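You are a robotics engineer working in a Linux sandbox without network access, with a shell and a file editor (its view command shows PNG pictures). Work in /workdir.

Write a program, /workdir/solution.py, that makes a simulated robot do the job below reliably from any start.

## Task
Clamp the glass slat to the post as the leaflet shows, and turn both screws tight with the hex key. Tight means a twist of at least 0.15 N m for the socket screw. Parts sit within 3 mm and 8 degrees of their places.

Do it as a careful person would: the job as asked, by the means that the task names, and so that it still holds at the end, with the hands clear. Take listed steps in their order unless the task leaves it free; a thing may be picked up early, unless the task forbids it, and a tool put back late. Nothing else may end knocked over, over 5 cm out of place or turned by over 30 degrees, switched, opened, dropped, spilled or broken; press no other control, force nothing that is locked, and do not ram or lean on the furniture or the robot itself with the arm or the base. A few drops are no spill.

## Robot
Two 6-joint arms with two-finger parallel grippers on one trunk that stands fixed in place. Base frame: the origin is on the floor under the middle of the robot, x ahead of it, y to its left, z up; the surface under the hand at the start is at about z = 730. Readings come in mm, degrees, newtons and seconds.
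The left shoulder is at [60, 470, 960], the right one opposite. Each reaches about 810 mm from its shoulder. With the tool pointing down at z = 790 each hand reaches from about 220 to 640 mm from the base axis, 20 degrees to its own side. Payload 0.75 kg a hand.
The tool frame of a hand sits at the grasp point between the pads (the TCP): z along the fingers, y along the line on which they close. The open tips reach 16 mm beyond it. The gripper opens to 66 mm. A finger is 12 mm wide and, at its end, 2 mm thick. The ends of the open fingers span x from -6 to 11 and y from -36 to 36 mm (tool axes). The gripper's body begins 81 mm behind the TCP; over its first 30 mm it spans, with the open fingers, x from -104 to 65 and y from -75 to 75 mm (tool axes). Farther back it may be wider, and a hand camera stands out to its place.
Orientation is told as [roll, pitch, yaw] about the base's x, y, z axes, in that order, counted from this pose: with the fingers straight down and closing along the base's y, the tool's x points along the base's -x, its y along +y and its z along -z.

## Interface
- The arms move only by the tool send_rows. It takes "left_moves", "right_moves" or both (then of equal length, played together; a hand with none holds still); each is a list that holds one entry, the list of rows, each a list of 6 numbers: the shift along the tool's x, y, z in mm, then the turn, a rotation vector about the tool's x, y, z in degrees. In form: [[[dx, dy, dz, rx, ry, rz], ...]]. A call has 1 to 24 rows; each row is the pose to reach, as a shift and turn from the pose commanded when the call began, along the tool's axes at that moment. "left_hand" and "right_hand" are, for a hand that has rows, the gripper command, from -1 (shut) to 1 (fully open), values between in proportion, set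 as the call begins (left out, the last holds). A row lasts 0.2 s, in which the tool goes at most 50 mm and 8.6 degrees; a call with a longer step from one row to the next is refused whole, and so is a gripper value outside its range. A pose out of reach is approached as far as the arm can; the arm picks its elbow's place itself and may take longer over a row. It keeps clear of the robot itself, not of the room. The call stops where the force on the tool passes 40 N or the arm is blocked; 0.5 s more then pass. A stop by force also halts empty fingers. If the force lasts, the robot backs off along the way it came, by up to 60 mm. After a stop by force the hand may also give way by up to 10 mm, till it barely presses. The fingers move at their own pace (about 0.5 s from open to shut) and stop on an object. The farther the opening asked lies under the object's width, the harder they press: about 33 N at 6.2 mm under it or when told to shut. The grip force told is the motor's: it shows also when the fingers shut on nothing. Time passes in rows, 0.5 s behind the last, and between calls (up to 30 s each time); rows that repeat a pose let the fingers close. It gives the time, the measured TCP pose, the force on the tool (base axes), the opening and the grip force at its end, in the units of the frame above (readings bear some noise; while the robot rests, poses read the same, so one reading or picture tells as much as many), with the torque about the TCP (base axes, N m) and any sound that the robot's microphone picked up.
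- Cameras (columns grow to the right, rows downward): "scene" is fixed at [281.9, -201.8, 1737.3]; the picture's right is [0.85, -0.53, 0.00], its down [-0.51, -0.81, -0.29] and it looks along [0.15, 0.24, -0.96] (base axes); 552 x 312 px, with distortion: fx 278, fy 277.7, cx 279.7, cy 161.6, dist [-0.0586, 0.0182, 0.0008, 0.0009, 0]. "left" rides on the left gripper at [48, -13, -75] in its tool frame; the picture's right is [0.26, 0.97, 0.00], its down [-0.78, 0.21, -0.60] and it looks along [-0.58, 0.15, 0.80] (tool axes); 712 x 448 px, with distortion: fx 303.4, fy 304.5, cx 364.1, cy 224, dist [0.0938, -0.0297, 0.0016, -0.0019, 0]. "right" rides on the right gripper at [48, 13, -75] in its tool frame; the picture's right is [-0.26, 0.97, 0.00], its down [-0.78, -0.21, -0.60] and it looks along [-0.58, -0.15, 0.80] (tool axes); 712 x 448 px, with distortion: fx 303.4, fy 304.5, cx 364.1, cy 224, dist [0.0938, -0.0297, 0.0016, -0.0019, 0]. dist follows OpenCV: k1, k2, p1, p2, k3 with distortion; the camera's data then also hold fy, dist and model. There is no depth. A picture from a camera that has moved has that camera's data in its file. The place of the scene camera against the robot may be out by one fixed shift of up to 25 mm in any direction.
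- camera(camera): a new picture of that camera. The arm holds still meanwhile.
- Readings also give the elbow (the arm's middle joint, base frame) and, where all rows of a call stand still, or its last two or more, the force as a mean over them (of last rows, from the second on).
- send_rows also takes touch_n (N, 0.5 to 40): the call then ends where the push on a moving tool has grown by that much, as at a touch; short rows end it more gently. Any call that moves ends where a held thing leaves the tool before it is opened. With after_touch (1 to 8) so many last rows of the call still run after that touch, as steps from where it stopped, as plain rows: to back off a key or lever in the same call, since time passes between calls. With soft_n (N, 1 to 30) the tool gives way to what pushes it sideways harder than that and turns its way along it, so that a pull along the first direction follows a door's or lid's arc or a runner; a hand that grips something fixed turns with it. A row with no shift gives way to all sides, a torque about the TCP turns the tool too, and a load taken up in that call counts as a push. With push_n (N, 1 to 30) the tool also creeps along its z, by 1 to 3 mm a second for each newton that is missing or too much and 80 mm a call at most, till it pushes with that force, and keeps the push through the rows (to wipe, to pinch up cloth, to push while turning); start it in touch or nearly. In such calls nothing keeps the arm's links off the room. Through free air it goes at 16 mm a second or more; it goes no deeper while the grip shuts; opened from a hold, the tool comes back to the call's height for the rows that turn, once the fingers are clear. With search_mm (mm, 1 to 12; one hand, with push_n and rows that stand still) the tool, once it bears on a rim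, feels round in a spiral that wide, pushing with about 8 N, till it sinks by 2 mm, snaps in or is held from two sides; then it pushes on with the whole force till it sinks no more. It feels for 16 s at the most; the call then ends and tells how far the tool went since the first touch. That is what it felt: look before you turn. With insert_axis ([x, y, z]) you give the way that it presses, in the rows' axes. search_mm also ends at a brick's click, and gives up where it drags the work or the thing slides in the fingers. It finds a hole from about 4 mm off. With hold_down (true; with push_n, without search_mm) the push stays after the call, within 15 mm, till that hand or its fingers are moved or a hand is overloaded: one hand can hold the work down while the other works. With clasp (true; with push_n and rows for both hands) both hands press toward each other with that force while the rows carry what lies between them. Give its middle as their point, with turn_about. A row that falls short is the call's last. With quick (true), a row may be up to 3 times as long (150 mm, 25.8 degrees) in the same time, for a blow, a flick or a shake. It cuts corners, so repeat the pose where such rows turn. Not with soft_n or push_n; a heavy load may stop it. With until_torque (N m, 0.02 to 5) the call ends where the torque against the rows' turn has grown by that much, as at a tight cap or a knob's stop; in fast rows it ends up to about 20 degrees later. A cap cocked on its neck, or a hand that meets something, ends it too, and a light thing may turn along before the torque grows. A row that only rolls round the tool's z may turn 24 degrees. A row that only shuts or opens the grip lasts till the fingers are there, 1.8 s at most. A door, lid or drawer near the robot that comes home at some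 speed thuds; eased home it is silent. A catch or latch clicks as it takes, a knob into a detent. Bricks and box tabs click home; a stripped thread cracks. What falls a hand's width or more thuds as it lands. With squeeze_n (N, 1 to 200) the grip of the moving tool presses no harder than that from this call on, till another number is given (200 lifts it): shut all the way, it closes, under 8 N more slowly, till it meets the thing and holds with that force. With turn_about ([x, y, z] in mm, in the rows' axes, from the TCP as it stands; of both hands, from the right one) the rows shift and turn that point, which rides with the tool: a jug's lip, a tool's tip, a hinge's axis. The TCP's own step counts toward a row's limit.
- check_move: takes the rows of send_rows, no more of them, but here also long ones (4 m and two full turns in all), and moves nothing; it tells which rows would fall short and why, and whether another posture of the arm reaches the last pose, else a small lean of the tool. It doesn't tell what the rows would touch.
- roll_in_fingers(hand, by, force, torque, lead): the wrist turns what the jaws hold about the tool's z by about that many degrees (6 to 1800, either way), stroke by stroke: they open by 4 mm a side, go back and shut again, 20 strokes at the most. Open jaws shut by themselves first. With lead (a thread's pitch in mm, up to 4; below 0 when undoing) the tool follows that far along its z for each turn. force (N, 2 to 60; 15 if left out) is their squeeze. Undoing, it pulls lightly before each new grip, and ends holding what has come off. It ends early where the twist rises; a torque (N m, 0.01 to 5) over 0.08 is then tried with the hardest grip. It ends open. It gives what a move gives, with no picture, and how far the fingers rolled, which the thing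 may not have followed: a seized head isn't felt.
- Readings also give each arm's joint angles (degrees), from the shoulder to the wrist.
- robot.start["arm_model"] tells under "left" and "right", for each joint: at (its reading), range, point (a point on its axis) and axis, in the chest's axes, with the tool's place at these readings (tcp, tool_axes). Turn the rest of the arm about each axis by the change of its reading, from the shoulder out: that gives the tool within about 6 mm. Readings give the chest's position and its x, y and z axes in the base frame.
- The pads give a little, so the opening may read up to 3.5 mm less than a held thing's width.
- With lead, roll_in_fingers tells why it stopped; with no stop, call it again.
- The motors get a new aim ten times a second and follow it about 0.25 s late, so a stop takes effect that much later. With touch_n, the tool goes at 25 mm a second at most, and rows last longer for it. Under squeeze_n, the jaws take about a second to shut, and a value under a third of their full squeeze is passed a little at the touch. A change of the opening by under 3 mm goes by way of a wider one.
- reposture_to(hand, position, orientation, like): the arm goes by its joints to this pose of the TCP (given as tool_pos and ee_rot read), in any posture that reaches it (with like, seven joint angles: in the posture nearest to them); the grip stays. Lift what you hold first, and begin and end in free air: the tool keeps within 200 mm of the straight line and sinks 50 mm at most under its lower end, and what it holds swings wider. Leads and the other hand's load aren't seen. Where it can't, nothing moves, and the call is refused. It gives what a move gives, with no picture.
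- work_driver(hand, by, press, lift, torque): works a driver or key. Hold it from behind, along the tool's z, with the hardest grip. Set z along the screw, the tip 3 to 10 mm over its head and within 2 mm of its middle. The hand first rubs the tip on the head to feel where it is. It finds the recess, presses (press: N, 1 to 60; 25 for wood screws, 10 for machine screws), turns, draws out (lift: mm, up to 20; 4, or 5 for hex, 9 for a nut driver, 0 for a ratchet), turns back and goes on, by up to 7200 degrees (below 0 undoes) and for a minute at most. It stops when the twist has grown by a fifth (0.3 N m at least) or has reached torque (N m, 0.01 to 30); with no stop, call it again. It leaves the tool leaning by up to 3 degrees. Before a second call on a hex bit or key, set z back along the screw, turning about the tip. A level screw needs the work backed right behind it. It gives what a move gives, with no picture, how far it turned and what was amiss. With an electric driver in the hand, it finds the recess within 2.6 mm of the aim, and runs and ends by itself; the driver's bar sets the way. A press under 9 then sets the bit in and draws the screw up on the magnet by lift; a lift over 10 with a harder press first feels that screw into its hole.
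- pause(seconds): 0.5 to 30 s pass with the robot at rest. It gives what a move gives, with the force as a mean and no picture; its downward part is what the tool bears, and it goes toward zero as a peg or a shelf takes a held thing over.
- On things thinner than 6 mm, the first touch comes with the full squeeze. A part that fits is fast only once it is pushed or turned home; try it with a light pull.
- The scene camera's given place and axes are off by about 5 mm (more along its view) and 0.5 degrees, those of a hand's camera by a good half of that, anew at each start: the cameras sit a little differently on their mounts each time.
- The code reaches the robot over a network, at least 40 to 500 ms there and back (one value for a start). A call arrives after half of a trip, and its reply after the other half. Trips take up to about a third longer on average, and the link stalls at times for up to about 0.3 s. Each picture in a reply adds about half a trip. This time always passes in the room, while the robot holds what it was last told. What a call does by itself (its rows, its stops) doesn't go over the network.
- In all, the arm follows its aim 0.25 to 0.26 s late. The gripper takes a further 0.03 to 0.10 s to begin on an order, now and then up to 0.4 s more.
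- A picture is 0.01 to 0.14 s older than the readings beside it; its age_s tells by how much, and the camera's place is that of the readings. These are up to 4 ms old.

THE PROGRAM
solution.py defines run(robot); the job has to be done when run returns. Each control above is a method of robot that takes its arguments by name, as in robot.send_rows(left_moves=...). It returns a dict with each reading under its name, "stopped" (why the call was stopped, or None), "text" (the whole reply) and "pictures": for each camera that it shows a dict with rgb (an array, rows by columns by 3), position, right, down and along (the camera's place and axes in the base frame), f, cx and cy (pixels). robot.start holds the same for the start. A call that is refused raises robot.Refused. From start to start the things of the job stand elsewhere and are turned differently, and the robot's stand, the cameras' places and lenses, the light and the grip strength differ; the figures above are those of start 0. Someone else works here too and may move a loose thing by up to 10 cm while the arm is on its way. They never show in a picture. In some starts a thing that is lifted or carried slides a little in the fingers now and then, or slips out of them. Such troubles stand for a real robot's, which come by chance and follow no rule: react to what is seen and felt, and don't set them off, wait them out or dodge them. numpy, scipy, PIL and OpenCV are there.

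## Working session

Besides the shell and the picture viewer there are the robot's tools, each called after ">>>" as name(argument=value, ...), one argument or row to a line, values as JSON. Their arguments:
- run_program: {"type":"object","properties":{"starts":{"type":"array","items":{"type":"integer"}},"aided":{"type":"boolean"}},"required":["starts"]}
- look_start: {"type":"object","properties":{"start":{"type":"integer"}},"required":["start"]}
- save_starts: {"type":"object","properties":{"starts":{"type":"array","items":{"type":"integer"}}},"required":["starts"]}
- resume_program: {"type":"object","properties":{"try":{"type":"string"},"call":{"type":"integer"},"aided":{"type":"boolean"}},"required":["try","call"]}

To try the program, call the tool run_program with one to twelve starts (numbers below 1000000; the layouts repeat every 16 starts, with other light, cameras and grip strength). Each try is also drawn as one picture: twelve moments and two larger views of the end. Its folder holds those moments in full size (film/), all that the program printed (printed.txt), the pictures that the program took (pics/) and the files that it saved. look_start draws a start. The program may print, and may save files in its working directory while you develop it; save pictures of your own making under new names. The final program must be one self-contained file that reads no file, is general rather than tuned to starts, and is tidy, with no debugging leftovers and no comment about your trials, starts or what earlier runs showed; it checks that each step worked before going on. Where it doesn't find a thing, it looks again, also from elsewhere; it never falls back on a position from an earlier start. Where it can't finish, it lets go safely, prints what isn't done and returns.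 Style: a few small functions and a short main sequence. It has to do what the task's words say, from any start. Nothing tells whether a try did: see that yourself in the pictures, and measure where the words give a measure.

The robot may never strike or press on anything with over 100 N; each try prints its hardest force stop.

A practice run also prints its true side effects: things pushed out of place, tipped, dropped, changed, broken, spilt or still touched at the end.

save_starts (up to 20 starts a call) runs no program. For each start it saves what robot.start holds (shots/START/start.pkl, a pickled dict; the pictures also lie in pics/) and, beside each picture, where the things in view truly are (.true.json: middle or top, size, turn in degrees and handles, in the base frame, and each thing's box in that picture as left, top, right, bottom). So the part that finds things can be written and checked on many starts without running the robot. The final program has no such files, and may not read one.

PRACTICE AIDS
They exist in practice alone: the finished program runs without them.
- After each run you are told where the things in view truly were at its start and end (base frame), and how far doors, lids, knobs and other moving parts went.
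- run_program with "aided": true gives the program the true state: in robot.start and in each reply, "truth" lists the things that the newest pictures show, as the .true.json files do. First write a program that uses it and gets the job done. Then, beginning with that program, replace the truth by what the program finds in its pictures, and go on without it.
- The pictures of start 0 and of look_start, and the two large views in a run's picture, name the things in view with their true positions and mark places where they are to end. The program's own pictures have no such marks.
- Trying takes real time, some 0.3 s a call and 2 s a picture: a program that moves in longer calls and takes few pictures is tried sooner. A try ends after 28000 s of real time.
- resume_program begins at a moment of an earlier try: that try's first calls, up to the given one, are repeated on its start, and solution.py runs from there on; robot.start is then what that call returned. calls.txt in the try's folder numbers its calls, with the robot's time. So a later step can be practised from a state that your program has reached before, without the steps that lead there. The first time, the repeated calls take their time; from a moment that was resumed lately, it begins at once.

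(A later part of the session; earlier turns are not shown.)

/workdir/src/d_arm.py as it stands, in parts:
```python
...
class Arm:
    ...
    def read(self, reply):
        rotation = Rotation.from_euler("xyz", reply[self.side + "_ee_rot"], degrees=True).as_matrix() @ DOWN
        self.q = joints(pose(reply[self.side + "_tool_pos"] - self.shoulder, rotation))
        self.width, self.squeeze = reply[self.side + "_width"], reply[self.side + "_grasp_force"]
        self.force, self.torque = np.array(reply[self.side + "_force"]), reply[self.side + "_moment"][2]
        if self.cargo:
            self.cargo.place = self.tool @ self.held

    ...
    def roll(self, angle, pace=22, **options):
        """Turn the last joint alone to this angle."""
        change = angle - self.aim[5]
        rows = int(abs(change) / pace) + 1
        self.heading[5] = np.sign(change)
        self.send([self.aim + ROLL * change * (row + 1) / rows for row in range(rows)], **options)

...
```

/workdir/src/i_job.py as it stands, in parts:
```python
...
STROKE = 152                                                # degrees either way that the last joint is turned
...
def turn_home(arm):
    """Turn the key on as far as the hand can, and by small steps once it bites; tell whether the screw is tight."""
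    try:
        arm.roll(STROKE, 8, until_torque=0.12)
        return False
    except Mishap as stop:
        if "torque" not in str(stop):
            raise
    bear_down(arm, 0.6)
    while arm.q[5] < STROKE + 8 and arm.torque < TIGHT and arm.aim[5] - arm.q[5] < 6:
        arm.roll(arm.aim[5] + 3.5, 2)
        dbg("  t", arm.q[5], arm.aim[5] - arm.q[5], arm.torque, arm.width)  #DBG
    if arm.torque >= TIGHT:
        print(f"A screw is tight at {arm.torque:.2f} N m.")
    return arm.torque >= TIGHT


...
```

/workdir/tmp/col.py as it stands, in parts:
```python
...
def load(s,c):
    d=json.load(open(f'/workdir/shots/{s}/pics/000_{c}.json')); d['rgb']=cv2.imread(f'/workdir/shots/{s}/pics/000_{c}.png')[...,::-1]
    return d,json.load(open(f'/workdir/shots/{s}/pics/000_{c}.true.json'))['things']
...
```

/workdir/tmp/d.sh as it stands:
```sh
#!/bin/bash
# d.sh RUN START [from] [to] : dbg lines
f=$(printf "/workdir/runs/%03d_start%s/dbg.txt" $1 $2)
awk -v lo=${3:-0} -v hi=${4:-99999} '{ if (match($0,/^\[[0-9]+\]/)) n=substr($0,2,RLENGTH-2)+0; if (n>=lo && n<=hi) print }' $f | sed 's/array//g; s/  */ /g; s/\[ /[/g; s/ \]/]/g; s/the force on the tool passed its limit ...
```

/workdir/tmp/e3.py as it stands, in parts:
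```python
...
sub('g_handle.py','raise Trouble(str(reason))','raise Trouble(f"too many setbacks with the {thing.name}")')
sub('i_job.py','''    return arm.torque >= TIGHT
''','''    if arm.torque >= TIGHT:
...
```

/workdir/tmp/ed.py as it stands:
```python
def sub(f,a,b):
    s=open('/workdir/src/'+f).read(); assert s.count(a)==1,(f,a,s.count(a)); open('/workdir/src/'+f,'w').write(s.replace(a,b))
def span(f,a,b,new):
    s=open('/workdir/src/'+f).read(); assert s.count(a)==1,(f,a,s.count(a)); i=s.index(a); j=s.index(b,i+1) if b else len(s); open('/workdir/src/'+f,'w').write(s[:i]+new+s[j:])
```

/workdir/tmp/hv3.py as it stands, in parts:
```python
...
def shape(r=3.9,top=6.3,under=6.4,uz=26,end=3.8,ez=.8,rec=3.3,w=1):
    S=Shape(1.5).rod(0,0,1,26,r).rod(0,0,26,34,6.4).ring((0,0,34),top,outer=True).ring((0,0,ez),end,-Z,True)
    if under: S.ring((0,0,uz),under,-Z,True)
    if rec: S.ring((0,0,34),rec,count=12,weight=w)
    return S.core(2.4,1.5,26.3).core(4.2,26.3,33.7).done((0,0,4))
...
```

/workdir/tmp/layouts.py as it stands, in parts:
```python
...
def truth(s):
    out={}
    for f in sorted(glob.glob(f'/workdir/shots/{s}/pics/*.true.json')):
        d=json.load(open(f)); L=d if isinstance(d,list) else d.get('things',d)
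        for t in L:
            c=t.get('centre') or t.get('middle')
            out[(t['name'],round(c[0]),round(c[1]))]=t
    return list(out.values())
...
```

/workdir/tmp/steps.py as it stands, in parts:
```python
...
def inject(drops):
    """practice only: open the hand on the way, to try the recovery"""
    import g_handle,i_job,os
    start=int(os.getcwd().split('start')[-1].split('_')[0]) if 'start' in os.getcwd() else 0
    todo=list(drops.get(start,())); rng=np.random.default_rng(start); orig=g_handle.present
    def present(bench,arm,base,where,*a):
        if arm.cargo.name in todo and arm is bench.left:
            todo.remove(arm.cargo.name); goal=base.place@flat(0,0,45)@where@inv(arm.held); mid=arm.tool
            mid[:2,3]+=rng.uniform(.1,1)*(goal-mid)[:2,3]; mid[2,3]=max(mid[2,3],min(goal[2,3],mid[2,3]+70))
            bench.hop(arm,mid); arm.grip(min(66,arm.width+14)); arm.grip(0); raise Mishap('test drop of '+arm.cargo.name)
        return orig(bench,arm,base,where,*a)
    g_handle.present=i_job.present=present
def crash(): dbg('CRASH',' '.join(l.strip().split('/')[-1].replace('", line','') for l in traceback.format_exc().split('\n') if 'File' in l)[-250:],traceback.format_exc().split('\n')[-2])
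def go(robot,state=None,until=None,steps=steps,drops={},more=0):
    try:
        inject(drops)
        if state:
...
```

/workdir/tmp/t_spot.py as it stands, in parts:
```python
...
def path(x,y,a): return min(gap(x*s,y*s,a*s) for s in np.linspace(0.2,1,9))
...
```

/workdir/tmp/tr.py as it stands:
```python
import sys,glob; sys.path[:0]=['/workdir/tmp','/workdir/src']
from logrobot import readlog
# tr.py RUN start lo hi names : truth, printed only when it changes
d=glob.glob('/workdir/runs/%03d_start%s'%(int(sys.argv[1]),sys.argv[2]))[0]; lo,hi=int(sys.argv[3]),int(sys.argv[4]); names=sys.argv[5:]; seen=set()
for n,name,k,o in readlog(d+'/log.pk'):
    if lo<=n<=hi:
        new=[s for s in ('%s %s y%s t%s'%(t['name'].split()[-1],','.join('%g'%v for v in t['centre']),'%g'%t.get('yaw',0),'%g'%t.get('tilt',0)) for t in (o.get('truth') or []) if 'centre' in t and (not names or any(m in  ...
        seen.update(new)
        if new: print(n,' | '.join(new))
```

```bash
cd /workdir; cat > tmp/mv.py <<'E'
import sys,glob,pickle,numpy as np; sys.path[:0]=['/workdir/tmp','/workdir/src']
import layouts
for run in sys.argv[1:]:
  for d in sorted(glob.glob('/workdir/runs/%03d_start*'%int(run))):
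    s=int(d.split('start')[1]); T0=[t for k in (0,) for t in layouts.truth(s%16)]
    st=glob.glob(d+'/state_*_found.pkl')
    if not st: continue
    last=int(st[0].split('state_')[1][:4]); f=open(d+'/log.pk','rb'); seen=set(); out=[]
    while True:
        try: n,name,k,o=pickle.load(f)
        except EOFError: break
        if n>last: break
        for t in o.get('truth') or []:
            if 'centre' not in t: continue
            same=[u for u in T0 if u['name']==t['name']]
            if not same: continue
            e=min(np.linalg.norm(np.subtract(u['centre'],t['centre'])) for u in same); key=(t['name'],tuple(np.round(t['centre'])//3))
            if e>4 and key not in seen: seen.add(key); out.append(f"[{n}] {t['name']} {t['centre']} by {e:.0f}")
    print(run,s,out[:6])
E
python3 tmp/mv.py 44 46; grep -h "not where it was" runs/04[0-6]*/dbg.txt | wc -l;  grep -H "not where it was" runs/04[0-6]*/dbg.txt | cut -c6-100
```

```text
44 41 ['[8] safety pin [499.0, -330.0, 754.0] by 115']
44 44 []
44 46 []
44 47 ['[38] safety pin [291.0, -388.0, 754.0] by 152']
44 48 []
44 49 []
44 50 []
44 51 []
44 53 []
44 54 []
44 55 []
44 61 []
46 52 []
46 56 ['[8] safety pin [473.0, -307.0, 754.0] by 114']
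46 69 []
46 70 []
46 71 []
46 72 ['[8] safety pin [473.0, -307.0, 754.0] by 114']
46 73 ['[8] safety pin [499.0, -330.0, 754.0] by 115']
46 74 []
46 75 []
46 76 []
46 78 []
18
040_start15/dbg.txt:[252] MISHAP the pad is not where it was
040_start15/dbg.txt:[297] MISHAP the pad is not where it was
040_start3/dbg.txt:[284] MISHAP the pad is not where it was
040_start3/dbg.txt:[320] MISHAP the pad is not where it was
040_start3/dbg.txt:[337] MISHAP the pad is not where it was
040_start3/dbg.txt:[348] MISHAP the pad is not where it was
040_start3/dbg.txt:[359] MISHAP the pad is not where it was
040_start3/dbg.txt:[370] MISHAP the pad is not where it was
040_start3/dbg.txt:[381] MISHAP the pad is not where it was
040_start3/dbg.txt:[384] CRASH steps.py 26, in go g_handle.py 245, in persist d_arm.Trouble: th
040_start4/dbg.txt:[475] MISHAP the screw is not where it was
040_start6/dbg.txt:[552] MISHAP the screw is not where it was
041_start17/dbg.txt:[218] MISHAP the pin is not where it was
041_start17/dbg.txt:[496] MISHAP the screw is not where it was
042_start43/dbg.txt:[514] MISHAP the screw is not where it was
042_start45/dbg.txt:[257] MISHAP the pin is not where it was
042_start45/dbg.txt:[270] MISHAP the pin is not where it was
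046_start76/dbg.txt:[1009] MISHAP the ridge is not where it was
```

```bash
cd /workdir; cat > tmp/mv2.py <<'E'
import sys,glob,re,numpy as np
# large shifts that the program itself saw on reaching for a thing
for d in sorted(glob.glob('/workdir/runs/0[34]*_start*')):
    try: L=open(d+'/dbg.txt').read().split('\n')
    except: continue
    for i,l in enumerate(L):
        w=l.replace('[',' ').replace(']',' ').replace("key's ",'').split()
        if len(w)>6 and w[1]=='refit' and w[2] not in('jig',) and float(w[3])>.5 and np.hypot(float(w[4]),float(w[5]))>9 and w[2] not in('rack','ridge'): print(d[14:],l[:80])
E
python3 tmp/mv2.py | head -20; cat runs/045_start60/printed.txt; ls runs/045_start60/pics | wc -l
```

```text
042_start32 [444] refit cover 0.81 [-7.39  6.26 -1.16  2.73]
Setback with the cover: no grip serves to fit the cover.
Setback with the key: the key is not where it was.
A screw is tight at 0.33 N m.
A screw is tight at 0.34 N m.
470
```

```bash
cd /workdir; python3 - <<'E'
import cv2,glob,numpy as np
fs=sorted(glob.glob('runs/045_start60/pics/*_left.png'),key=lambda f:int(f.split('/')[-1].split('_')[0]))
out=[]
for f in fs:
    n=int(f.split('/')[-1].split('_')[0])
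    if n<500: continue
    im=cv2.imread(f).astype(float)+8; b,g,r=im.transpose(2,0,1); out.append((n,int(((g>2.2*b)&(g>.66*r)).sum())))
print(out)
E
```

```text
[(500, 0), (513, 209), (515, 1), (517, 0), (524, 0), (528, 0), (530, 0), (542, 63), (545, 0), (547, 0), (557, 0), (562, 114), (564, 159), (576, 114), (578, 0), (580, 7322), (582, 0), (584, 0), (590, 0), (595, 0), (607, 5), (609, 0), (611, 303), (613, 0), (618, 0), (623, 0), (625, 0), (635, 0), (637, 187), (639, 0), (645, 0), (649, 0), (651, 0), (669, 0), (672, 0), (711, 16), (713, 0), (718, 0), (723, 0), (725, 0), (743, 0), (746, 0), (782, 7043), (784, 7603), (786, 11297), (792, 0), (794, 5318), (796, 7173), (798, 7086), (800, 11440), (809, 16174), (819, 15418), (822, 14756), (824, 14754), (853, 17060), (856, 17125), (858, 17008), (890, 18697), (893, 18637), (895, 18481), (931, 19848), (934, 18127), (936, 18213), (956, 19850), (959, 18032), (961, 18142), (987, 20027), (991, 20926), (993, 20900), (1011, 7391), (1013, 0), (1015, 0), (1058, 0), (1071, 0), (1073, 0)]
```

```bash
cd /workdir; python3 - <<'E'
import cv2,numpy as np
ims=[cv2.resize(cv2.imread(f'runs/045_start60/pics/{n}_left.png'),None,fx=.7,fy=.7) for n in (782,784,786,794,798,800)]
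cv2.imwrite('tmp/x.png',np.vstack([np.hstack(ims[:3]),np.hstack(ims[3:])]))
E
```

```text
(no output)
```

View /workdir/tmp/x.png

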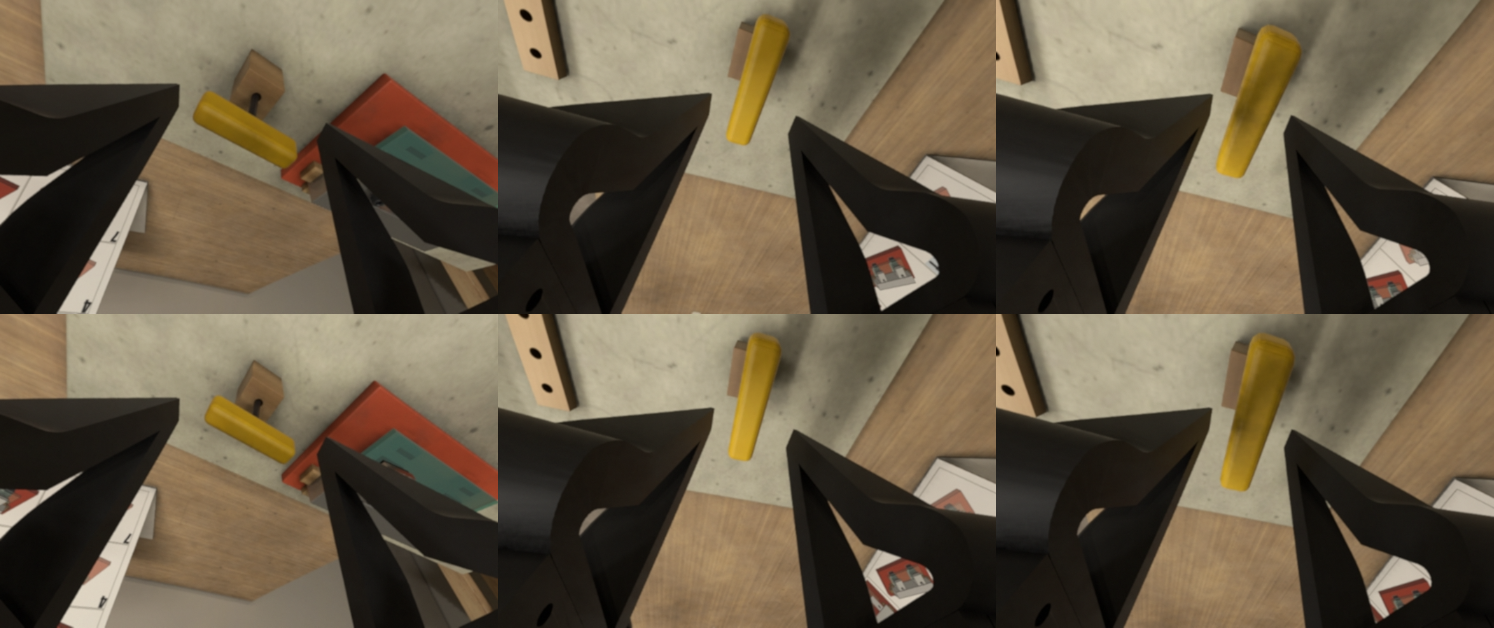

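```bash
cd /workdir/tmp; python3 - <<'E'
from ed import *
sub('i_job.py','arm.roll(STROKE, 8, until_torque=0.12)','arm.roll(STROKE, 6, until_torque=0.12)')
s=open('steps.py').read()
s=s.replace("mid[:2,3]+=rng.uniform(.1,1)*(goal-mid)[:2,3]; mid[2,3]=max(mid[2,3],min(goal[2,3],mid[2,3]+70))","mid[:2,3]+=rng.uniform(0,.5)*(goal-mid)[:2,3]; mid[2,3]+=rng.uniform(35,80)")
s=s.replace("    g_handle.present=i_job.present=present\n","""    g_handle.present=i_job.present=present
    if 'scene' in todo:
        import e_bench; rj=e_bench.rough_jig
        e_bench.rough_jig=lambda v:None if v.rgb.shape[0]<400 else rj(v)
""")
open('steps.py','w').write(s)
E
python3 dry.py 0; cat > ../solution.py <<'E'
import sys; sys.path[:0]=['/workdir/tmp','/workdir/src']
from steps import *
def run(robot): go(robot, more=2, drops={1004:['post'],1083:['post','cover'],1056:['post','scene'],1095:['scene','cover'],1046:['cover'],1088:['cover'],1028:['cover'],1067:['cover'],1003:['cover'],1096:['cover']})
E
cd ..; rm -rf bak/c7; cp -r src bak/c7
```

```text
0 stow:0 stow:0 l:0 r:0 jig[502. 365.] pad:16 key l:0 r:0 jig[533.  10.] 3.2
```

>>> run_program(
  starts=[1004,1046,1088,1083,1028,1067,1001,1003,1095,1096,1036,1056],
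  aided=true,
)

```text
start 1004: the program ran to its end; ended at 1952 s after 1011 calls; force stops 0; side effects: none; picture: runs/052_start1004/film.png
truly, at the start (base frame, mm): clamp post middle [413.0, -38.0, 762.0], turned 86.0 degrees; glass slat middle [458.0, 125.0, 758.0], turned 0.0 degrees; rubber pad middle [388.0, 225.0, 753.0], turned -90.0 degrees; clamp cover middle [716.0, 207.0, 749.0], turned 80.0 degrees; safety pin middle [397.0, -442.0, 754.0], turned 96.0 degrees; rubber pad middle [458.0, 225.0, 753.0], turned -90.0 degrees; clamp cover middle [685.0, 304.0, 751.0], turned 63.0 degrees; socket screw middle [467.0, -417.0, 759.0], turned 28.0 degrees; socket screw middle [364.0, -306.0, 759.0], turned -176.0 degrees; hex key middle [573.0, -340.0, 796.0], turned -90.0 degrees; cream job board middle [513.0, -90.0, 758.0], turned -90.0 degrees; clamping jig middle [583.0, -90.0, 759.0], turned -90.0 degrees
truly, at the end (base frame, mm): clamp post middle [598.0, -89.0, 780.0], turned -90.0 degrees; glass slat middle [548.0, -89.0, 780.0], turned -90.0 degrees; clamp cover middle [576.0, -28.0, 790.0], turned -90.0 degrees; clamp cover middle [577.0, -151.0, 790.0], turned -90.0 degrees; hex key middle [573.0, -338.0, 796.0], turned -89.0 degrees; cloth middle [602.0, -661.0, 741.0]
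Setback with the post: test drop of post.
Setback with the cover: no grip serves to fit the cover.
A screw is tight at 0.30 N m.
A screw is tight at 0.36 N m.

start 1046: the program ran to its end; ended at 1469 s after 840 calls; force stops 0; side effects: none; picture: runs/052_start1046/film.png
truly, at the start (base frame, mm): clamp post middle [398.0, -5.0, 762.0], turned 76.0 degrees; glass slat middle [458.0, 275.0, 758.0], turned 0.0 degrees; rubber pad middle [388.0, 375.0, 753.0], turned -90.0 degrees; clamp cover middle [392.0, 457.0, 751.0], turned 131.0 degrees; safety pin middle [428.0, -330.0, 754.0], turned 158.0 degrees; rubber pad middle [458.0, 375.0, 753.0], turned -90.0 degrees; clamp cover middle [678.0, 450.0, 751.0], turned -3.0 degrees; socket screw middle [494.0, -147.0, 759.0], turned -88.0 degrees; socket screw middle [336.0, -203.0, 759.0], turned -131.0 degrees; hex key middle [573.0, -190.0, 796.0], turned -90.0 degrees; cream job board middle [513.0, 60.0, 758.0], turned -90.0 degrees; clamping jig middle [583.0, 60.0, 759.0], turned -90.0 degrees
truly, at the end (base frame, mm): clamp post middle [599.0, 61.0, 780.0], turned -90.0 degrees; glass slat middle [550.0, 61.0, 780.0], turned -90.0 degrees; clamp cover middle [577.0, 123.0, 790.0], turned -89.0 degrees; clamp cover middle [577.0, -1.0, 790.0], turned -92.0 degrees; socket screw middle [595.0, -1.0, 791.0], turned -38.0 degrees; socket screw middle [595.0, 123.0, 791.0], turned -59.0 degrees; cloth middle [602.0, -511.0, 741.0]; hex key middle [562.0, -189.0, 796.0], turned -91.0 degrees
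Setback with the cover: test drop of cover.
Setback with the cover: no grip serves to fit the cover.
A screw is tight at 0.30 N m.
A screw is tight at 0.38 N m.

start 1088: the program ran to its end; ended at 1461 s after 853 calls; force stops 0; side effects: none; picture: runs/052_start1088/film.png
truly, at the start (base frame, mm): clamp post middle [352.0, 10.0, 762.0], turned -90.0 degrees; glass slat middle [408.0, 225.0, 758.0], turned 0.0 degrees; safety pin middle [373.0, -194.0, 754.0], turned 137.0 degrees; rubber pad middle [338.0, 325.0, 753.0], turned -90.0 degrees; clamp cover middle [495.0, 374.0, 751.0], turned 139.0 degrees; safety pin middle [298.0, -214.0, 754.0], turned 16.0 degrees; rubber pad middle [408.0, 325.0, 753.0], turned -90.0 degrees; clamp cover middle [405.0, 393.0, 751.0], turned -45.0 degrees; socket screw middle [412.0, -358.0, 759.0], turned 58.0 degrees; socket screw middle [420.0, -183.0, 759.0], turned -8.0 degrees; hex key middle [523.0, -240.0, 796.0], turned -90.0 degrees; cream job board middle [463.0, 10.0, 758.0], turned -90.0 degrees; clamping jig middle [533.0, 10.0, 759.0], turned -90.0 degrees
truly, at the end (base frame, mm): clamp post middle [548.0, 13.0, 780.0], turned -90.0 degrees; glass slat middle [499.0, 14.0, 780.0], turned -90.0 degrees; clamp cover middle [526.0, -49.0, 790.0], turned -85.0 degrees; clamp cover middle [528.0, 74.0, 790.0], turned -89.0 degrees; socket screw middle [545.0, 75.0, 791.0], turned 150.0 degrees; socket screw middle [544.0, -49.0, 791.0], turned 68.0 degrees; cloth middle [552.0, -561.0, 741.0]; hex key middle [522.0, -237.0, 796.0], turned -90.0 degrees
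Setback with the cover: test drop of cover.
A screw is tight at 0.33 N m.
A screw is tight at 0.34 N m.

start 1083: the program ran to its end; ended at 2148 s after 915 calls; force stops 0; side effects: glass cover0 on the floor; picture: runs/052_start1083/film.png
truly, at the start (base frame, mm): clamp post middle [402.0, -90.0, 762.0], turned -90.0 degrees; glass slat middle [458.0, 125.0, 758.0], turned 0.0 degrees; safety pin middle [477.0, -117.0, 754.0], turned 166.0 degrees; rubber pad middle [388.0, 225.0, 753.0], turned -90.0 degrees; clamp cover middle [700.0, 221.0, 751.0], turned 120.0 degrees; safety pin middle [470.0, -454.0, 754.0], turned 10.0 degrees; rubber pad middle [458.0, 225.0, 753.0], turned -90.0 degrees; clamp cover middle [661.0, 106.0, 751.0], turned -169.0 degrees; socket screw middle [348.0, -302.0, 759.0], turned 12.0 degrees; cream job board middle [513.0, -90.0, 758.0], turned -90.0 degrees; hex key middle [573.0, -340.0, 796.0], turned -90.0 degrees; clamping jig middle [583.0, -90.0, 759.0], turned -90.0 degrees
truly, at the end (base frame, mm): clamp post middle [515.0, 350.0, 780.0], turned -90.0 degrees; glass slat middle [466.0, 348.0, 780.0], turned -90.0 degrees; safety pin middle [481.0, 288.0, 776.0], turned 34.0 degrees; rubber pad middle [481.0, 287.0, 773.0], turned -92.0 degrees; clamp cover middle [494.0, 411.0, 790.0], turned -90.0 degrees; socket screw middle [511.0, 412.0, 791.0], turned -9.0 degrees; socket screw middle [389.0, 40.0, 747.0], turned 155.0 degrees; clamping jig middle [500.0, 350.0, 759.0], turned -90.0 degrees; cream job board middle [429.0, 353.0, 758.0], turned -90.0 degrees; hex key middle [489.0, 101.0, 796.0], turned -90.0 degrees; cloth middle [602.0, -661.0, 741.0]
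Setback with the post: test drop of post.
Setback with the pin: the pin is not where it was.
Setback with the pin: no grip serves to fit the pin.
Setback with the pin: no grip serves to fit the pin.
Setback with the cover: test drop of cover.
Setback with the cover: stopped in row 1 (left hand): the held thing left the tool; the commanded pose is now the measured one.
Setback with the screw: no grip serves to fit the screw.
Setback with the screw: no grip serves to fit the screw.
Setback with the screw: no grip serves to fit the screw.
Setback with the screw: no grip serves to fit the screw.
Setback with the screw: no grip serves to fit the screw.
Setback with the screw: no grip serves to fit the screw.

start 1028: the program ran to its end; ended at 1850 s after 1068 calls; force stops 0; side effects: none; picture: runs/052_start1028/film.png
truly, at the start (base frame, mm): clamp post middle [383.0, -74.0, 762.0], turned -100.0 degrees; glass slat middle [458.0, 125.0, 758.0], turned 0.0 degrees; safety pin middle [369.0, -286.0, 754.0], turned 47.0 degrees; rubber pad middle [388.0, 225.0, 753.0], turned -90.0 degrees; clamp cover middle [522.0, 218.0, 752.0], turned -99.0 degrees; safety pin middle [416.0, -264.0, 754.0], turned 46.0 degrees; rubber pad middle [458.0, 225.0, 753.0], turned -90.0 degrees; clamp cover middle [659.0, 297.0, 751.0], turned 52.0 degrees; socket screw middle [351.0, -375.0, 759.0], turned 18.0 degrees; socket screw middle [323.0, -336.0, 759.0], turned 103.0 degrees; cream job board middle [513.0, -90.0, 758.0], turned -90.0 degrees; clamping jig middle [583.0, -90.0, 759.0], turned -90.0 degrees; hex key middle [573.0, -340.0, 796.0], turned -90.0 degrees
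truly, at the end (base frame, mm): clamp post middle [600.0, -89.0, 780.0], turned -90.0 degrees; glass slat middle [551.0, -89.0, 780.0], turned -90.0 degrees; clamp cover middle [578.0, -27.0, 790.0], turned -85.0 degrees; socket screw middle [596.0, -27.0, 791.0], turned 166.0 degrees; hex key middle [574.0, -342.0, 796.0], turned -90.0 degrees; cloth middle [602.0, -661.0, 741.0]
Setback with the cover: test drop of cover.
Setback with the screw: the screw is not at its place.
Setback with the screw: no grip serves to fit the screw.
A screw is tight at 0.32 N m.
A screw is tight at 0.34 N m.

start 1067: the program ran to its end; ended at 2171 s after 1087 calls; force stops 1, the hardest at 40 N; side effects: none; picture: runs/052_start1067/film.png
truly, at the start (base frame, mm): clamp post middle [402.0, -90.0, 762.0], turned -90.0 degrees; glass slat middle [458.0, 125.0, 758.0], turned 0.0 degrees; safety pin middle [477.0, -117.0, 754.0], turned 166.0 degrees; rubber pad middle [388.0, 225.0, 753.0], turned -90.0 degrees; clamp cover middle [700.0, 221.0, 751.0], turned 120.0 degrees; safety pin middle [470.0, -454.0, 754.0], turned 10.0 degrees; rubber pad middle [458.0, 225.0, 753.0], turned -90.0 degrees; clamp cover middle [661.0, 106.0, 751.0], turned -169.0 degrees; socket screw middle [348.0, -302.0, 759.0], turned 12.0 degrees; socket screw middle [490.0, -326.0, 759.0], turned 137.0 degrees; hex key middle [573.0, -340.0, 796.0], turned -90.0 degrees; cream job board middle [513.0, -90.0, 758.0], turned -90.0 degrees; clamping jig middle [583.0, -90.0, 759.0], turned -90.0 degrees
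truly, at the end (base frame, mm): clamp post middle [599.0, -89.0, 780.0], turned -90.0 degrees; glass slat middle [552.0, -88.0, 780.0], turned -91.0 degrees; safety pin middle [566.0, -27.0, 775.0], turned 153.0 degrees; clamp cover middle [652.0, 68.0, 762.0], turned 89.0 degrees; clamp cover middle [578.0, -150.0, 790.0], turned -87.0 degrees; socket screw middle [391.0, -346.0, 759.0], turned 73.0 degrees; hex key middle [573.0, -340.0, 796.0], turned -91.0 degrees; cloth middle [602.0, -661.0, 741.0]
Setback with the cover: test drop of cover.
Setback with the cover: the cover is not where it was.
Setback with the screw: the cover is not where it was.
Setback with the screw: the cover is not where it was.
Setback with the screw: the cover is not where it was.
Setback with the screw: the cover is not where it was.
Setback with the screw: the cover is not where it was.
Setback with the screw: the cover is not where it was.
A screw is tight at 0.30 N m.
A screw is tight at 0.42 N m.

start 1001: the program ran to its end; ended at 1935 s after 1000 calls; force stops 0; side effects: none; picture: runs/052_start1001/film.png
truly, at the start (base frame, mm): clamp post middle [417.0, -74.0, 762.0], turned 83.0 degrees; glass slat middle [458.0, 175.0, 758.0], turned 0.0 degrees; safety pin middle [478.0, -217.0, 754.0], turned -13.0 degrees; rubber pad middle [388.0, 275.0, 753.0], turned -90.0 degrees; clamp cover middle [600.0, 342.0, 751.0], turned -112.0 degrees; rubber pad middle [458.0, 275.0, 753.0], turned -90.0 degrees; clamp cover middle [730.0, 238.0, 746.0], turned 62.0 degrees; socket screw middle [426.0, -228.0, 759.0], turned 36.0 degrees; socket screw middle [451.0, -377.0, 759.0], turned 17.0 degrees; cream job board middle [513.0, -40.0, 758.0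], turned -90.0 degrees; hex key middle [573.0, -290.0, 796.0], turned -90.0 degrees
truly, at the end (base frame, mm): clamp post middle [599.0, -40.0, 780.0], turned -90.0 degrees; glass slat middle [550.0, -41.0, 780.0], turned -90.0 degrees; clamp cover middle [579.0, -101.0, 790.0], turned -91.0 degrees; clamp cover middle [578.0, 21.0, 790.0], turned -90.0 degrees; hex key middle [572.0, -293.0, 796.0], turned -90.0 degrees; cloth middle [602.0, -611.0, 741.0]
Setback with the cover: no grip serves to fit the cover.
A screw is tight at 0.33 N m.
A screw is tight at 0.36 N m.

start 1003: the program ran to its end; ended at 2011 s after 948 calls; force stops 0; side effects: none; picture: runs/052_start1003/film.png
truly, at the start (base frame, mm): clamp post middle [402.0, -90.0, 762.0], turned -90.0 degrees; glass slat middle [458.0, 125.0, 758.0], turned 0.0 degrees; safety pin middle [477.0, -117.0, 754.0], turned 166.0 degrees; rubber pad middle [388.0, 225.0, 753.0], turned -90.0 degrees; clamp cover middle [700.0, 221.0, 751.0], turned 120.0 degrees; rubber pad middle [458.0, 225.0, 753.0], turned -90.0 degrees; clamp cover middle [661.0, 106.0, 751.0], turned -169.0 degrees; socket screw middle [348.0, -302.0, 759.0], turned 12.0 degrees; socket screw middle [490.0, -326.0, 759.0], turned 137.0 degrees; cream job board middle [513.0, -90.0, 758.0], turned -90.0 degrees; clamping jig middle [583.0, -90.0, 759.0], turned -90.0 degrees; hex key middle [573.0, -340.0, 796.0], turned -90.0 degrees
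truly, at the end (base frame, mm): clamp post middle [598.0, -90.0, 780.0], turned -90.0 degrees; glass slat middle [550.0, -88.0, 780.0], turned -89.0 degrees; clamp cover middle [577.0, -151.0, 790.0], turned -91.0 degrees; clamp cover middle [577.0, -28.0, 790.0], turned -89.0 degrees; socket screw middle [595.0, -28.0, 791.0], turned 85.0 degrees; hex key middle [573.0, -337.0, 796.0], turned -93.0 degrees; cloth middle [602.0, -661.0, 741.0]
Setback with the cover: test drop of cover.
A screw is tight at 0.32 N m.
A screw is tight at 0.34 N m.

start 1095: the program ran to its end; ended at 1821 s after 894 calls; force stops 0; side effects: none; picture: runs/052_start1095/film.png
truly, at the start (base frame, mm): clamp post middle [352.0, -40.0, 762.0], turned -90.0 degrees; glass slat middle [408.0, 175.0, 758.0], turned 0.0 degrees; safety pin middle [385.0, -275.0, 754.0], turned 104.0 degrees; rubber pad middle [338.0, 275.0, 753.0], turned -90.0 degrees; clamp cover middle [632.0, 197.0, 751.0], turned 116.0 degrees; rubber pad middle [408.0, 275.0, 753.0], turned -90.0 degrees; clamp cover middle [396.0, 358.0, 751.0], turned -168.0 degrees; socket screw middle [431.0, -271.0, 759.0], turned 95.0 degrees; socket screw middle [357.0, -203.0, 759.0], turned -86.0 degrees; hex key middle [523.0, -290.0, 796.0], turned -90.0 degrees; cream job board middle [463.0, -40.0, 758.0], turned -90.0 degrees; clamping jig middle [533.0, -40.0, 759.0], turned -90.0 degrees
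truly, at the end (base frame, mm): clamp post middle [508.0, 359.0, 780.0], turned -90.0 degrees; glass slat middle [460.0, 357.0, 780.0], turned -89.0 degrees; safety pin middle [474.0, 296.0, 776.0], turned 147.0 degrees; clamp cover middle [569.0, 531.0, 759.0], turned 110.0 degrees; rubber pad middle [474.0, 296.0, 773.0], turned -89.0 degrees; clamp cover middle [486.0, 421.0, 790.0], turned -85.0 degrees; socket screw middle [504.0, 421.0, 792.0], turned 7.0 degrees; socket screw middle [351.0, 732.0, 747.0], turned -125.0 degrees; clamping jig middle [492.0, 360.0, 759.0], turned -90.0 degrees; cream job board middle [422.0, 361.0, 758.0], turned -90.0 degrees; hex key middle [482.0, 110.0, 796.0], turned -91.0 degrees; cloth middle [552.0, -611.0, 741.0]
Setback with the cover: test drop of cover.
Setback with the screw: the cover is not where it was.
Setback with the screw: the cover is not where it was.
Setback with the screw: the cover is not where it was.
Setback with the screw: no grip serves to fit the screw.
Setback with the screw: the cover is not where it was.
Setback with the screw: the cover is not where it was.
Setback with the screw: the screw is not at its place.

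start 1096: the program ran to its end; ended at 1906 s after 860 calls; force stops 0; side effects: none; picture: runs/052_start1096/film.png
truly, at the start (base frame, mm): clamp post middle [402.0, 10.0, 762.0], turned -90.0 degrees; glass slat middle [458.0, 225.0, 758.0], turned 0.0 degrees; safety pin middle [519.0, -203.0, 754.0], turned 146.0 degrees; rubber pad middle [388.0, 325.0, 753.0], turned -90.0 degrees; clamp cover middle [658.0, 323.0, 751.0], turned 136.0 degrees; safety pin middle [473.0, -307.0, 754.0], turned -70.0 degrees; rubber pad middle [458.0, 325.0, 753.0], turned -90.0 degrees; clamp cover middle [663.0, 229.0, 751.0], turned 54.0 degrees; socket screw middle [322.0, -277.0, 759.0], turned 16.0 degrees; hex key middle [573.0, -240.0, 796.0], turned -90.0 degrees; cream job board middle [513.0, 10.0, 758.0], turned -90.0 degrees; clamping jig middle [583.0, 10.0, 759.0], turned -90.0 degrees
truly, at the end (base frame, mm): clamp post middle [599.0, 12.0, 780.0], turned -90.0 degrees; glass slat middle [551.0, 10.0, 780.0], turned -89.0 degrees; clamp cover middle [577.0, 74.0, 790.0], turned -88.0 degrees; clamp cover middle [578.0, -49.0, 790.0], turned -90.0 degrees; socket screw middle [595.0, 74.0, 791.0], turned 91.0 degrees; socket screw middle [594.0, -50.0, 791.0], turned 30.0 degrees; hex key middle [572.0, -238.0, 796.0], turned -89.0 degrees; cloth middle [602.0, -561.0, 741.0]
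Setback with the cover: test drop of cover.
A screw is tight at 0.30 N m.
A screw is tight at 0.31 N m.

start 1036: the program ran to its end; ended at 1939 s after 1011 calls; force stops 0; side effects: none; picture: runs/052_start1036/film.png
truly, at the start (base frame, mm): clamp post middle [413.0, -38.0, 762.0], turned 86.0 degrees; glass slat middle [458.0, 125.0, 758.0], turned 0.0 degrees; safety pin middle [333.0, -111.0, 754.0], turned -5.0 degrees; rubber pad middle [388.0, 225.0, 753.0], turned -90.0 degrees; clamp cover middle [716.0, 206.0, 749.0], turned 80.0 degrees; safety pin middle [397.0, -442.0, 754.0], turned 96.0 degrees; rubber pad middle [458.0, 225.0, 753.0], turned -90.0 degrees; clamp cover middle [685.0, 304.0, 751.0], turned 63.0 degrees; socket screw middle [467.0, -417.0, 759.0], turned 28.0 degrees; socket screw middle [364.0, -306.0, 759.0], turned -176.0 degrees; hex key middle [573.0, -340.0, 796.0], turned -90.0 degrees; cream job board middle [513.0, -90.0, 758.0], turned -90.0 degrees; clamping jig middle [583.0, -90.0, 759.0], turned -90.0 degrees
truly, at the end (base frame, mm): clamp post middle [596.0, -88.0, 780.0], turned -90.0 degrees; glass slat middle [549.0, -88.0, 780.0], turned -90.0 degrees; clamp cover middle [576.0, -25.0, 790.0], turned -89.0 degrees; clamp cover middle [575.0, -149.0, 790.0], turned -90.0 degrees; hex key middle [570.0, -337.0, 796.0], turned -90.0 degrees; cloth middle [602.0, -661.0, 741.0]
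Setback with the glass: stopped in row 5 (left hand): the held thing left the tool; the commanded pose is now the measured one.
Setback with the cover: no grip serves to fit the cover.
A screw is tight at 0.33 N m.
A screw is tight at 0.35 N m.

start 1056: the program ran to its end; ended at 1873 s after 1027 calls; force stops 0; side effects: none; picture: runs/052_start1056/film.png
truly, at the start (base frame, mm): clamp post middle [352.0, 10.0, 762.0], turned -90.0 degrees; glass slat middle [408.0, 225.0, 758.0], turned 0.0 degrees; safety pin middle [373.0, -194.0, 754.0], turned 137.0 degrees; rubber pad middle [338.0, 325.0, 753.0], turned -90.0 degrees; clamp cover middle [495.0, 374.0, 751.0], turned 139.0 degrees; safety pin middle [298.0, -214.0, 754.0], turned 16.0 degrees; rubber pad middle [408.0, 325.0, 753.0], turned -90.0 degrees; clamp cover middle [405.0, 393.0, 751.0], turned -45.0 degrees; socket screw middle [412.0, -358.0, 759.0], turned 58.0 degrees; socket screw middle [420.0, -183.0, 759.0], turned -8.0 degrees; cream job board middle [463.0, 10.0, 758.0], turned -90.0 degrees; clamping jig middle [533.0, 10.0, 759.0], turned -90.0 degrees; hex key middle [523.0, -240.0, 796.0], turned -90.0 degrees
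truly, at the end (base frame, mm): clamp post middle [551.0, 13.0, 780.0], turned -90.0 degrees; glass slat middle [502.0, 14.0, 780.0], turned -91.0 degrees; clamp cover middle [529.0, -49.0, 790.0], turned -87.0 degrees; clamp cover middle [529.0, 74.0, 790.0], turned -92.0 degrees; socket screw middle [547.0, 75.0, 791.0], turned 130.0 degrees; socket screw middle [546.0, -49.0, 791.0], turned 50.0 degrees; cloth middle [552.0, -561.0, 741.0]; hex key middle [524.0, -239.0, 796.0], turned -87.0 degrees
Setback with the post: test drop of post.
Setback with the cover: the cover is not where it was.
A screw is tight at 0.34 N m.
A screw is tight at 0.30 N m.
```

```bash
cd /workdir; for s in 1083 1067 1095 1028 1036 1056; do echo "## $s"; grep -E "MISHAP|CRASH|MARK" runs/052_start$s/dbg.txt | sed 's/stopped in row//; s/(left hand): the held thing//; s/MISHAP//; s/MARK //' | cut -c1-60 | tr '\n' ' '; echo; done
```

```text
## 1083
[95] found [125] stow1 [154] stow2 [208] slid [226]  test drop of post [264] post [293] pin1 [297]  the pin is not where it was [334]  no grip serves to fit the pin [363]  no grip serves to fit the pin [398] pins [440] pad1 [468] pads [495] glass [521]  test drop of cover [597] CRASH steps.py 45, in go g_handle.py 333, in persist i [600] cover1 [613]   1  left the tool [654] covers [686]  no grip serves to fit the screw [719]  no grip serves to fit the screw [750]  no grip serves to fit the screw [781]  no grip serves to fit the screw [815]  no grip serves to fit the screw [848]  no grip serves to fit the screw [851] CRASH steps.py 45, in go g_handle.py 337, in persist d [854] screw1 [915] screws [915] CRASH steps.py 45, in go i_job.py 209, in tighten_all  
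## 1067
[95] found [127] stow1 [156] stow2 [208] slid [234] post [258] pin1 [284] pins [315] pad1 [346] pads [372] glass [390]  test drop of cover [445] cover1 [447]  the cover is not where it was [528] CRASH steps.py 45, in go g_handle.py 332, in persist f [528] covers [601] screw1 [617]  the cover is not where it was [652]  the cover is not where it was [687]  the cover is not where it was [722]  the cover is not where it was [754]  the cover is not where it was [788]  the cover is not where it was [803] CRASH steps.py 45, in go g_handle.py 337, in persist d [806] screws [1010] tight [1037]   3 (right hand): the force on the tool passed its li [1087] home 
## 1095
[118] found [148] stow1 [194] stow2 [244] slid [275] post [306] pin1 [338] pins [364] pad1 [407] pads [435] glass [456]  test drop of cover [537] CRASH steps.py 45, in go g_handle.py 332, in persist f [537] cover1 [564] covers [582]  the cover is not where it was [614]  the cover is not where it was [645]  the cover is not where it was [694]  no grip serves to fit the screw [720]  the cover is not where it was [762]  the cover is not where it was [773] CRASH steps.py 45, in go g_handle.py 337, in persist d [776] screw1 [857]  the screw is not at its place [894] screws [894] CRASH steps.py 45, in go i_job.py 209, in tighten_all  
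## 1028
[93] found [122] stow1 [149] stow2 [205] slid [234] post [267] pin1 [298] pins [327] pad1 [357] pads [380] glass [397]  test drop of cover [442] cover1 [470] covers [551] screw1 [651]  the screw is not at its place [683]  no grip serves to fit the screw [753] screws [988] tight [1068] home 
## 1036
[117] found [163] stow1 [196] stow2 [228]   8  left the tool [300] slid [331] post [358] pin1 [384] pins [410] pad1 [440] pads [451]   5  left the tool [487] glass [513] cover1 [538]  no grip serves to fit the cover [578] covers [638] screw1 [712] screws [924] tight [952]   8  left the tool [1011] home 
## 1056
[94] found [127] stow1 [151] stow2 [203] slid [219]  test drop of post [259] post [284] pin1 [312] pins [341] pad1 [374] pads [399] glass [430] cover1 [433]  the cover is not where it was [470] covers [540] screw1 [593]   9  left the tool [612] screws [955] tight [1027] home 
```

```bash
cd /workdir; for a in "1083 496 597" "1067 373 528" "1095 436 537"; do set -- $a; echo "#### $1"; python3 tmp/tr.py 52 $1 $2 $3 cover | cut -c1-150 | head -14; W=110 tmp/d.sh 52 $1 $2 $3 | grep -E "find|close|MISH|CRASH|fitted" | head -24; done
```

```text
#### 1083
496 cover 619,659,751 y119 t9 | cover 578,545,751 y-169 t7
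507 cover 619,660,751 y119 t9
514 cover 620,660,751 y119 t8
517 cover 624,661,785 y119 t7
518 cover 623,661,801 y119 t7
519 cover 620,650,822 y119 t7
520 cover 750,592,10 y172 t180
[521] MISHAP test drop of cover
[530] find cover 0 0.23 [604.66 552.03 761.27]
[532] find cover 1 0.25 [606.06 758.85 743.23]
[534] find cover 2 0.23 [612.65 745.25 743.36]
[536] find cover 3 0.22 [595.69 554.82 761.39]
[538] find cover 4 0.24 [638.9 559.63 744.09]
[540] find cover 5 0.26 [415.03 657.08 742.15]
[542] find cover 6 0.18 [617.11 566.64 744.38]
[544] find cover 7 0.22 [487.01 563.66 743.72]
[546] find cover 8 0.15 [591.08 557.39 761.79]
[548] find cover 9 0.27 [255.49 758.55 743.64]
[550] find cover 10 0.18 [605.48 547.77 761.34]
[552] find cover 11 0.19 [552.34 629.31 743.66]
[554] find cover 12 0.18 [379.35 650.34 743.94]
[556] find cover 13 0.2 [628.93 764.89 744.89]
[558] find cover 14 0.23 [506.06 752.48 742.91]
[560] find cover 15 0.27 [629.3 726.65 743.96]
[562] find cover 16 0.13 [404.7 667.39 743.18]
[564] find cover 17 0.15 [349.28 352.17 743.1]
[566] find cover 18 0.27 [330.12 112.28 762.24]
[568] find cover 19 0.23 [472.17 516.47 743.64]
[570] find cover 20 0.22 [328.02 78.62 761.88]
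[572] find cover 21 0.3 [254.53 754.53 743.71]
[574] find cover 22 0.08 [511.42 471.59 761.18]
#### 1067
373 cover 619,663,751 y119 t8 | cover 578,549,751 y-169 t7
383 cover 620,662,751 y120 t9
386 cover 623,661,781 y120 t8
387 cover 623,660,803 y120 t8
388 cover 567,494,858 y120 t8
389 cover 571,503,767 y105 t41 | cover 578,556,751 y-174 t7
418 cover 571,504,767 y104 t41 | cover 578,556,751 y-175 t7
421 cover 569,507,764 y100 t50 | cover 578,558,751 y-178 t7
423 cover 580,559,751 y-176 t7
426 cover 582,561,780 y-175 t8
427 cover 582,561,847 y-175 t8
428 cover 486,291,834 y-90 t2
429 cover 486,290,834 y-90 t2
430 cover 488,292,815 y-91 t1
[390] MISHAP test drop of cover
[399] find cover 0 0.29 [562.68 466.22 762.03]
[401] find cover 1 0.3 [560.48 503.54 762.64]
[403] find cover 2 0.46 [576.41 531.51 760.31]
[405] close 0.44 [584.57 525.37 756.08] -87 7 0.45 0.56
[445] fitted cover [-0.37 0.36 -1.05 0. 0. -0.88]
[447] MISHAP the cover is not where it was
[456] find cover 0 0.28 [553.26 511.29 762.12]
[458] find cover 1 0.31 [592.33 483.71 762.09]
[460] find cover 2 0.38 [557.63 502.15 745.25]
[462] close 0.3 [557.34 501.19 745.07] 177 7 0.14 0.38
[464] find cover 3 0.28 [552.2 512.39 761.73]
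[466] find cover 4 0.17 [623.99 763.48 743.87]
[468] find cover 5 0.25 [415.37 671.61 741.84]
[470] find cover 6 0.18 [530.71 676.99 743.76]
[472] find cover 7 0.24 [487.13 567.52 742.31]
[474] find cover 8 0.27 [595.89 477.34 761.55]
[476] find cover 9 0.22 [256.37 761.97 743.77]
[478] find cover 10 0.11 [557.68 658.36 743.76]
[480] find cover 11 0.18 [556.38 669.59 743.71]
[482] find cover 12 0.18 [380.12 656.92 743.63]
[484] find cover 13 0.19 [630.52 764.29 743.66]
[486] find cover 14 0.2 [491.17 773.34 743.71]
[488] find cover 15 0.29 [607.59 509.72 744.27]
#### 1095
436 cover 592,595,751 y116 t7 | cover 356,759,751 y-168 t7
449 cover 591,595,752 y116 t8
450 cover 593,596,752 y116 t7
452 cover 592,596,778 y116 t8
453 cover 592,595,832 y116 t8
454 cover 572,525,827 y116 t7
455 cover 569,530,759 y110 t24
[456] MISHAP test drop of cover
[465] find cover 0 0.32 [561.89 529.7 743.3]
[467] find cover 1 0.35 [560.4 529.05 743.3]
[469] find cover 2 0.37 [560.99 526.9 744.07]
[471] find cover 3 0.42 [565.65 529.14 743.83]
[473] close 0.34 [566.15 529.74 745.44] 32 7 0.35 0.43
[476] find cover 4 0.16 [617.27 603.57 743.74]
[478] find cover 5 0.2 [361.29 736.85 762.4]
[480] find cover 6 0.13 [606.81 641.26 743.63]
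[482] find cover 7 0.33 [366.75 731.98 761.31]
[484] find cover 8 0.44 [560.36 527.5 744.21]
[486] close 0.3 [561.38 524.21 741.37] -158 7 0.26 0.44
[489] find cover 9 0.23 [249.39 771.48 743.72]
[491] find cover 10 0.17 [614.96 772.67 744.38]
[493] find cover 11 0.16 [550.62 655.15 743.68]
[495] find cover 12 0.34 [366.86 733.22 761.44]
[497] find cover 13 0.13 [612.55 780.74 743.95]
[499] find cover 14 0.17 [370.19 727.64 761.55]
[501] find cover 15 0.33 [611.07 542.3 742.49]
[503] find cover 16 0.22 [362.4 733.78 761.81]
[505] find cover 17 0.11 [419.47 271.53 760.77]
[507] find cover 18 0.22 [304.76 147.69 761.44]
[509] find cover 19 0.28 [439.22 532.29 743.6]
[511] find cover 20 0.28 [278.36 -131.41 731.61]
```

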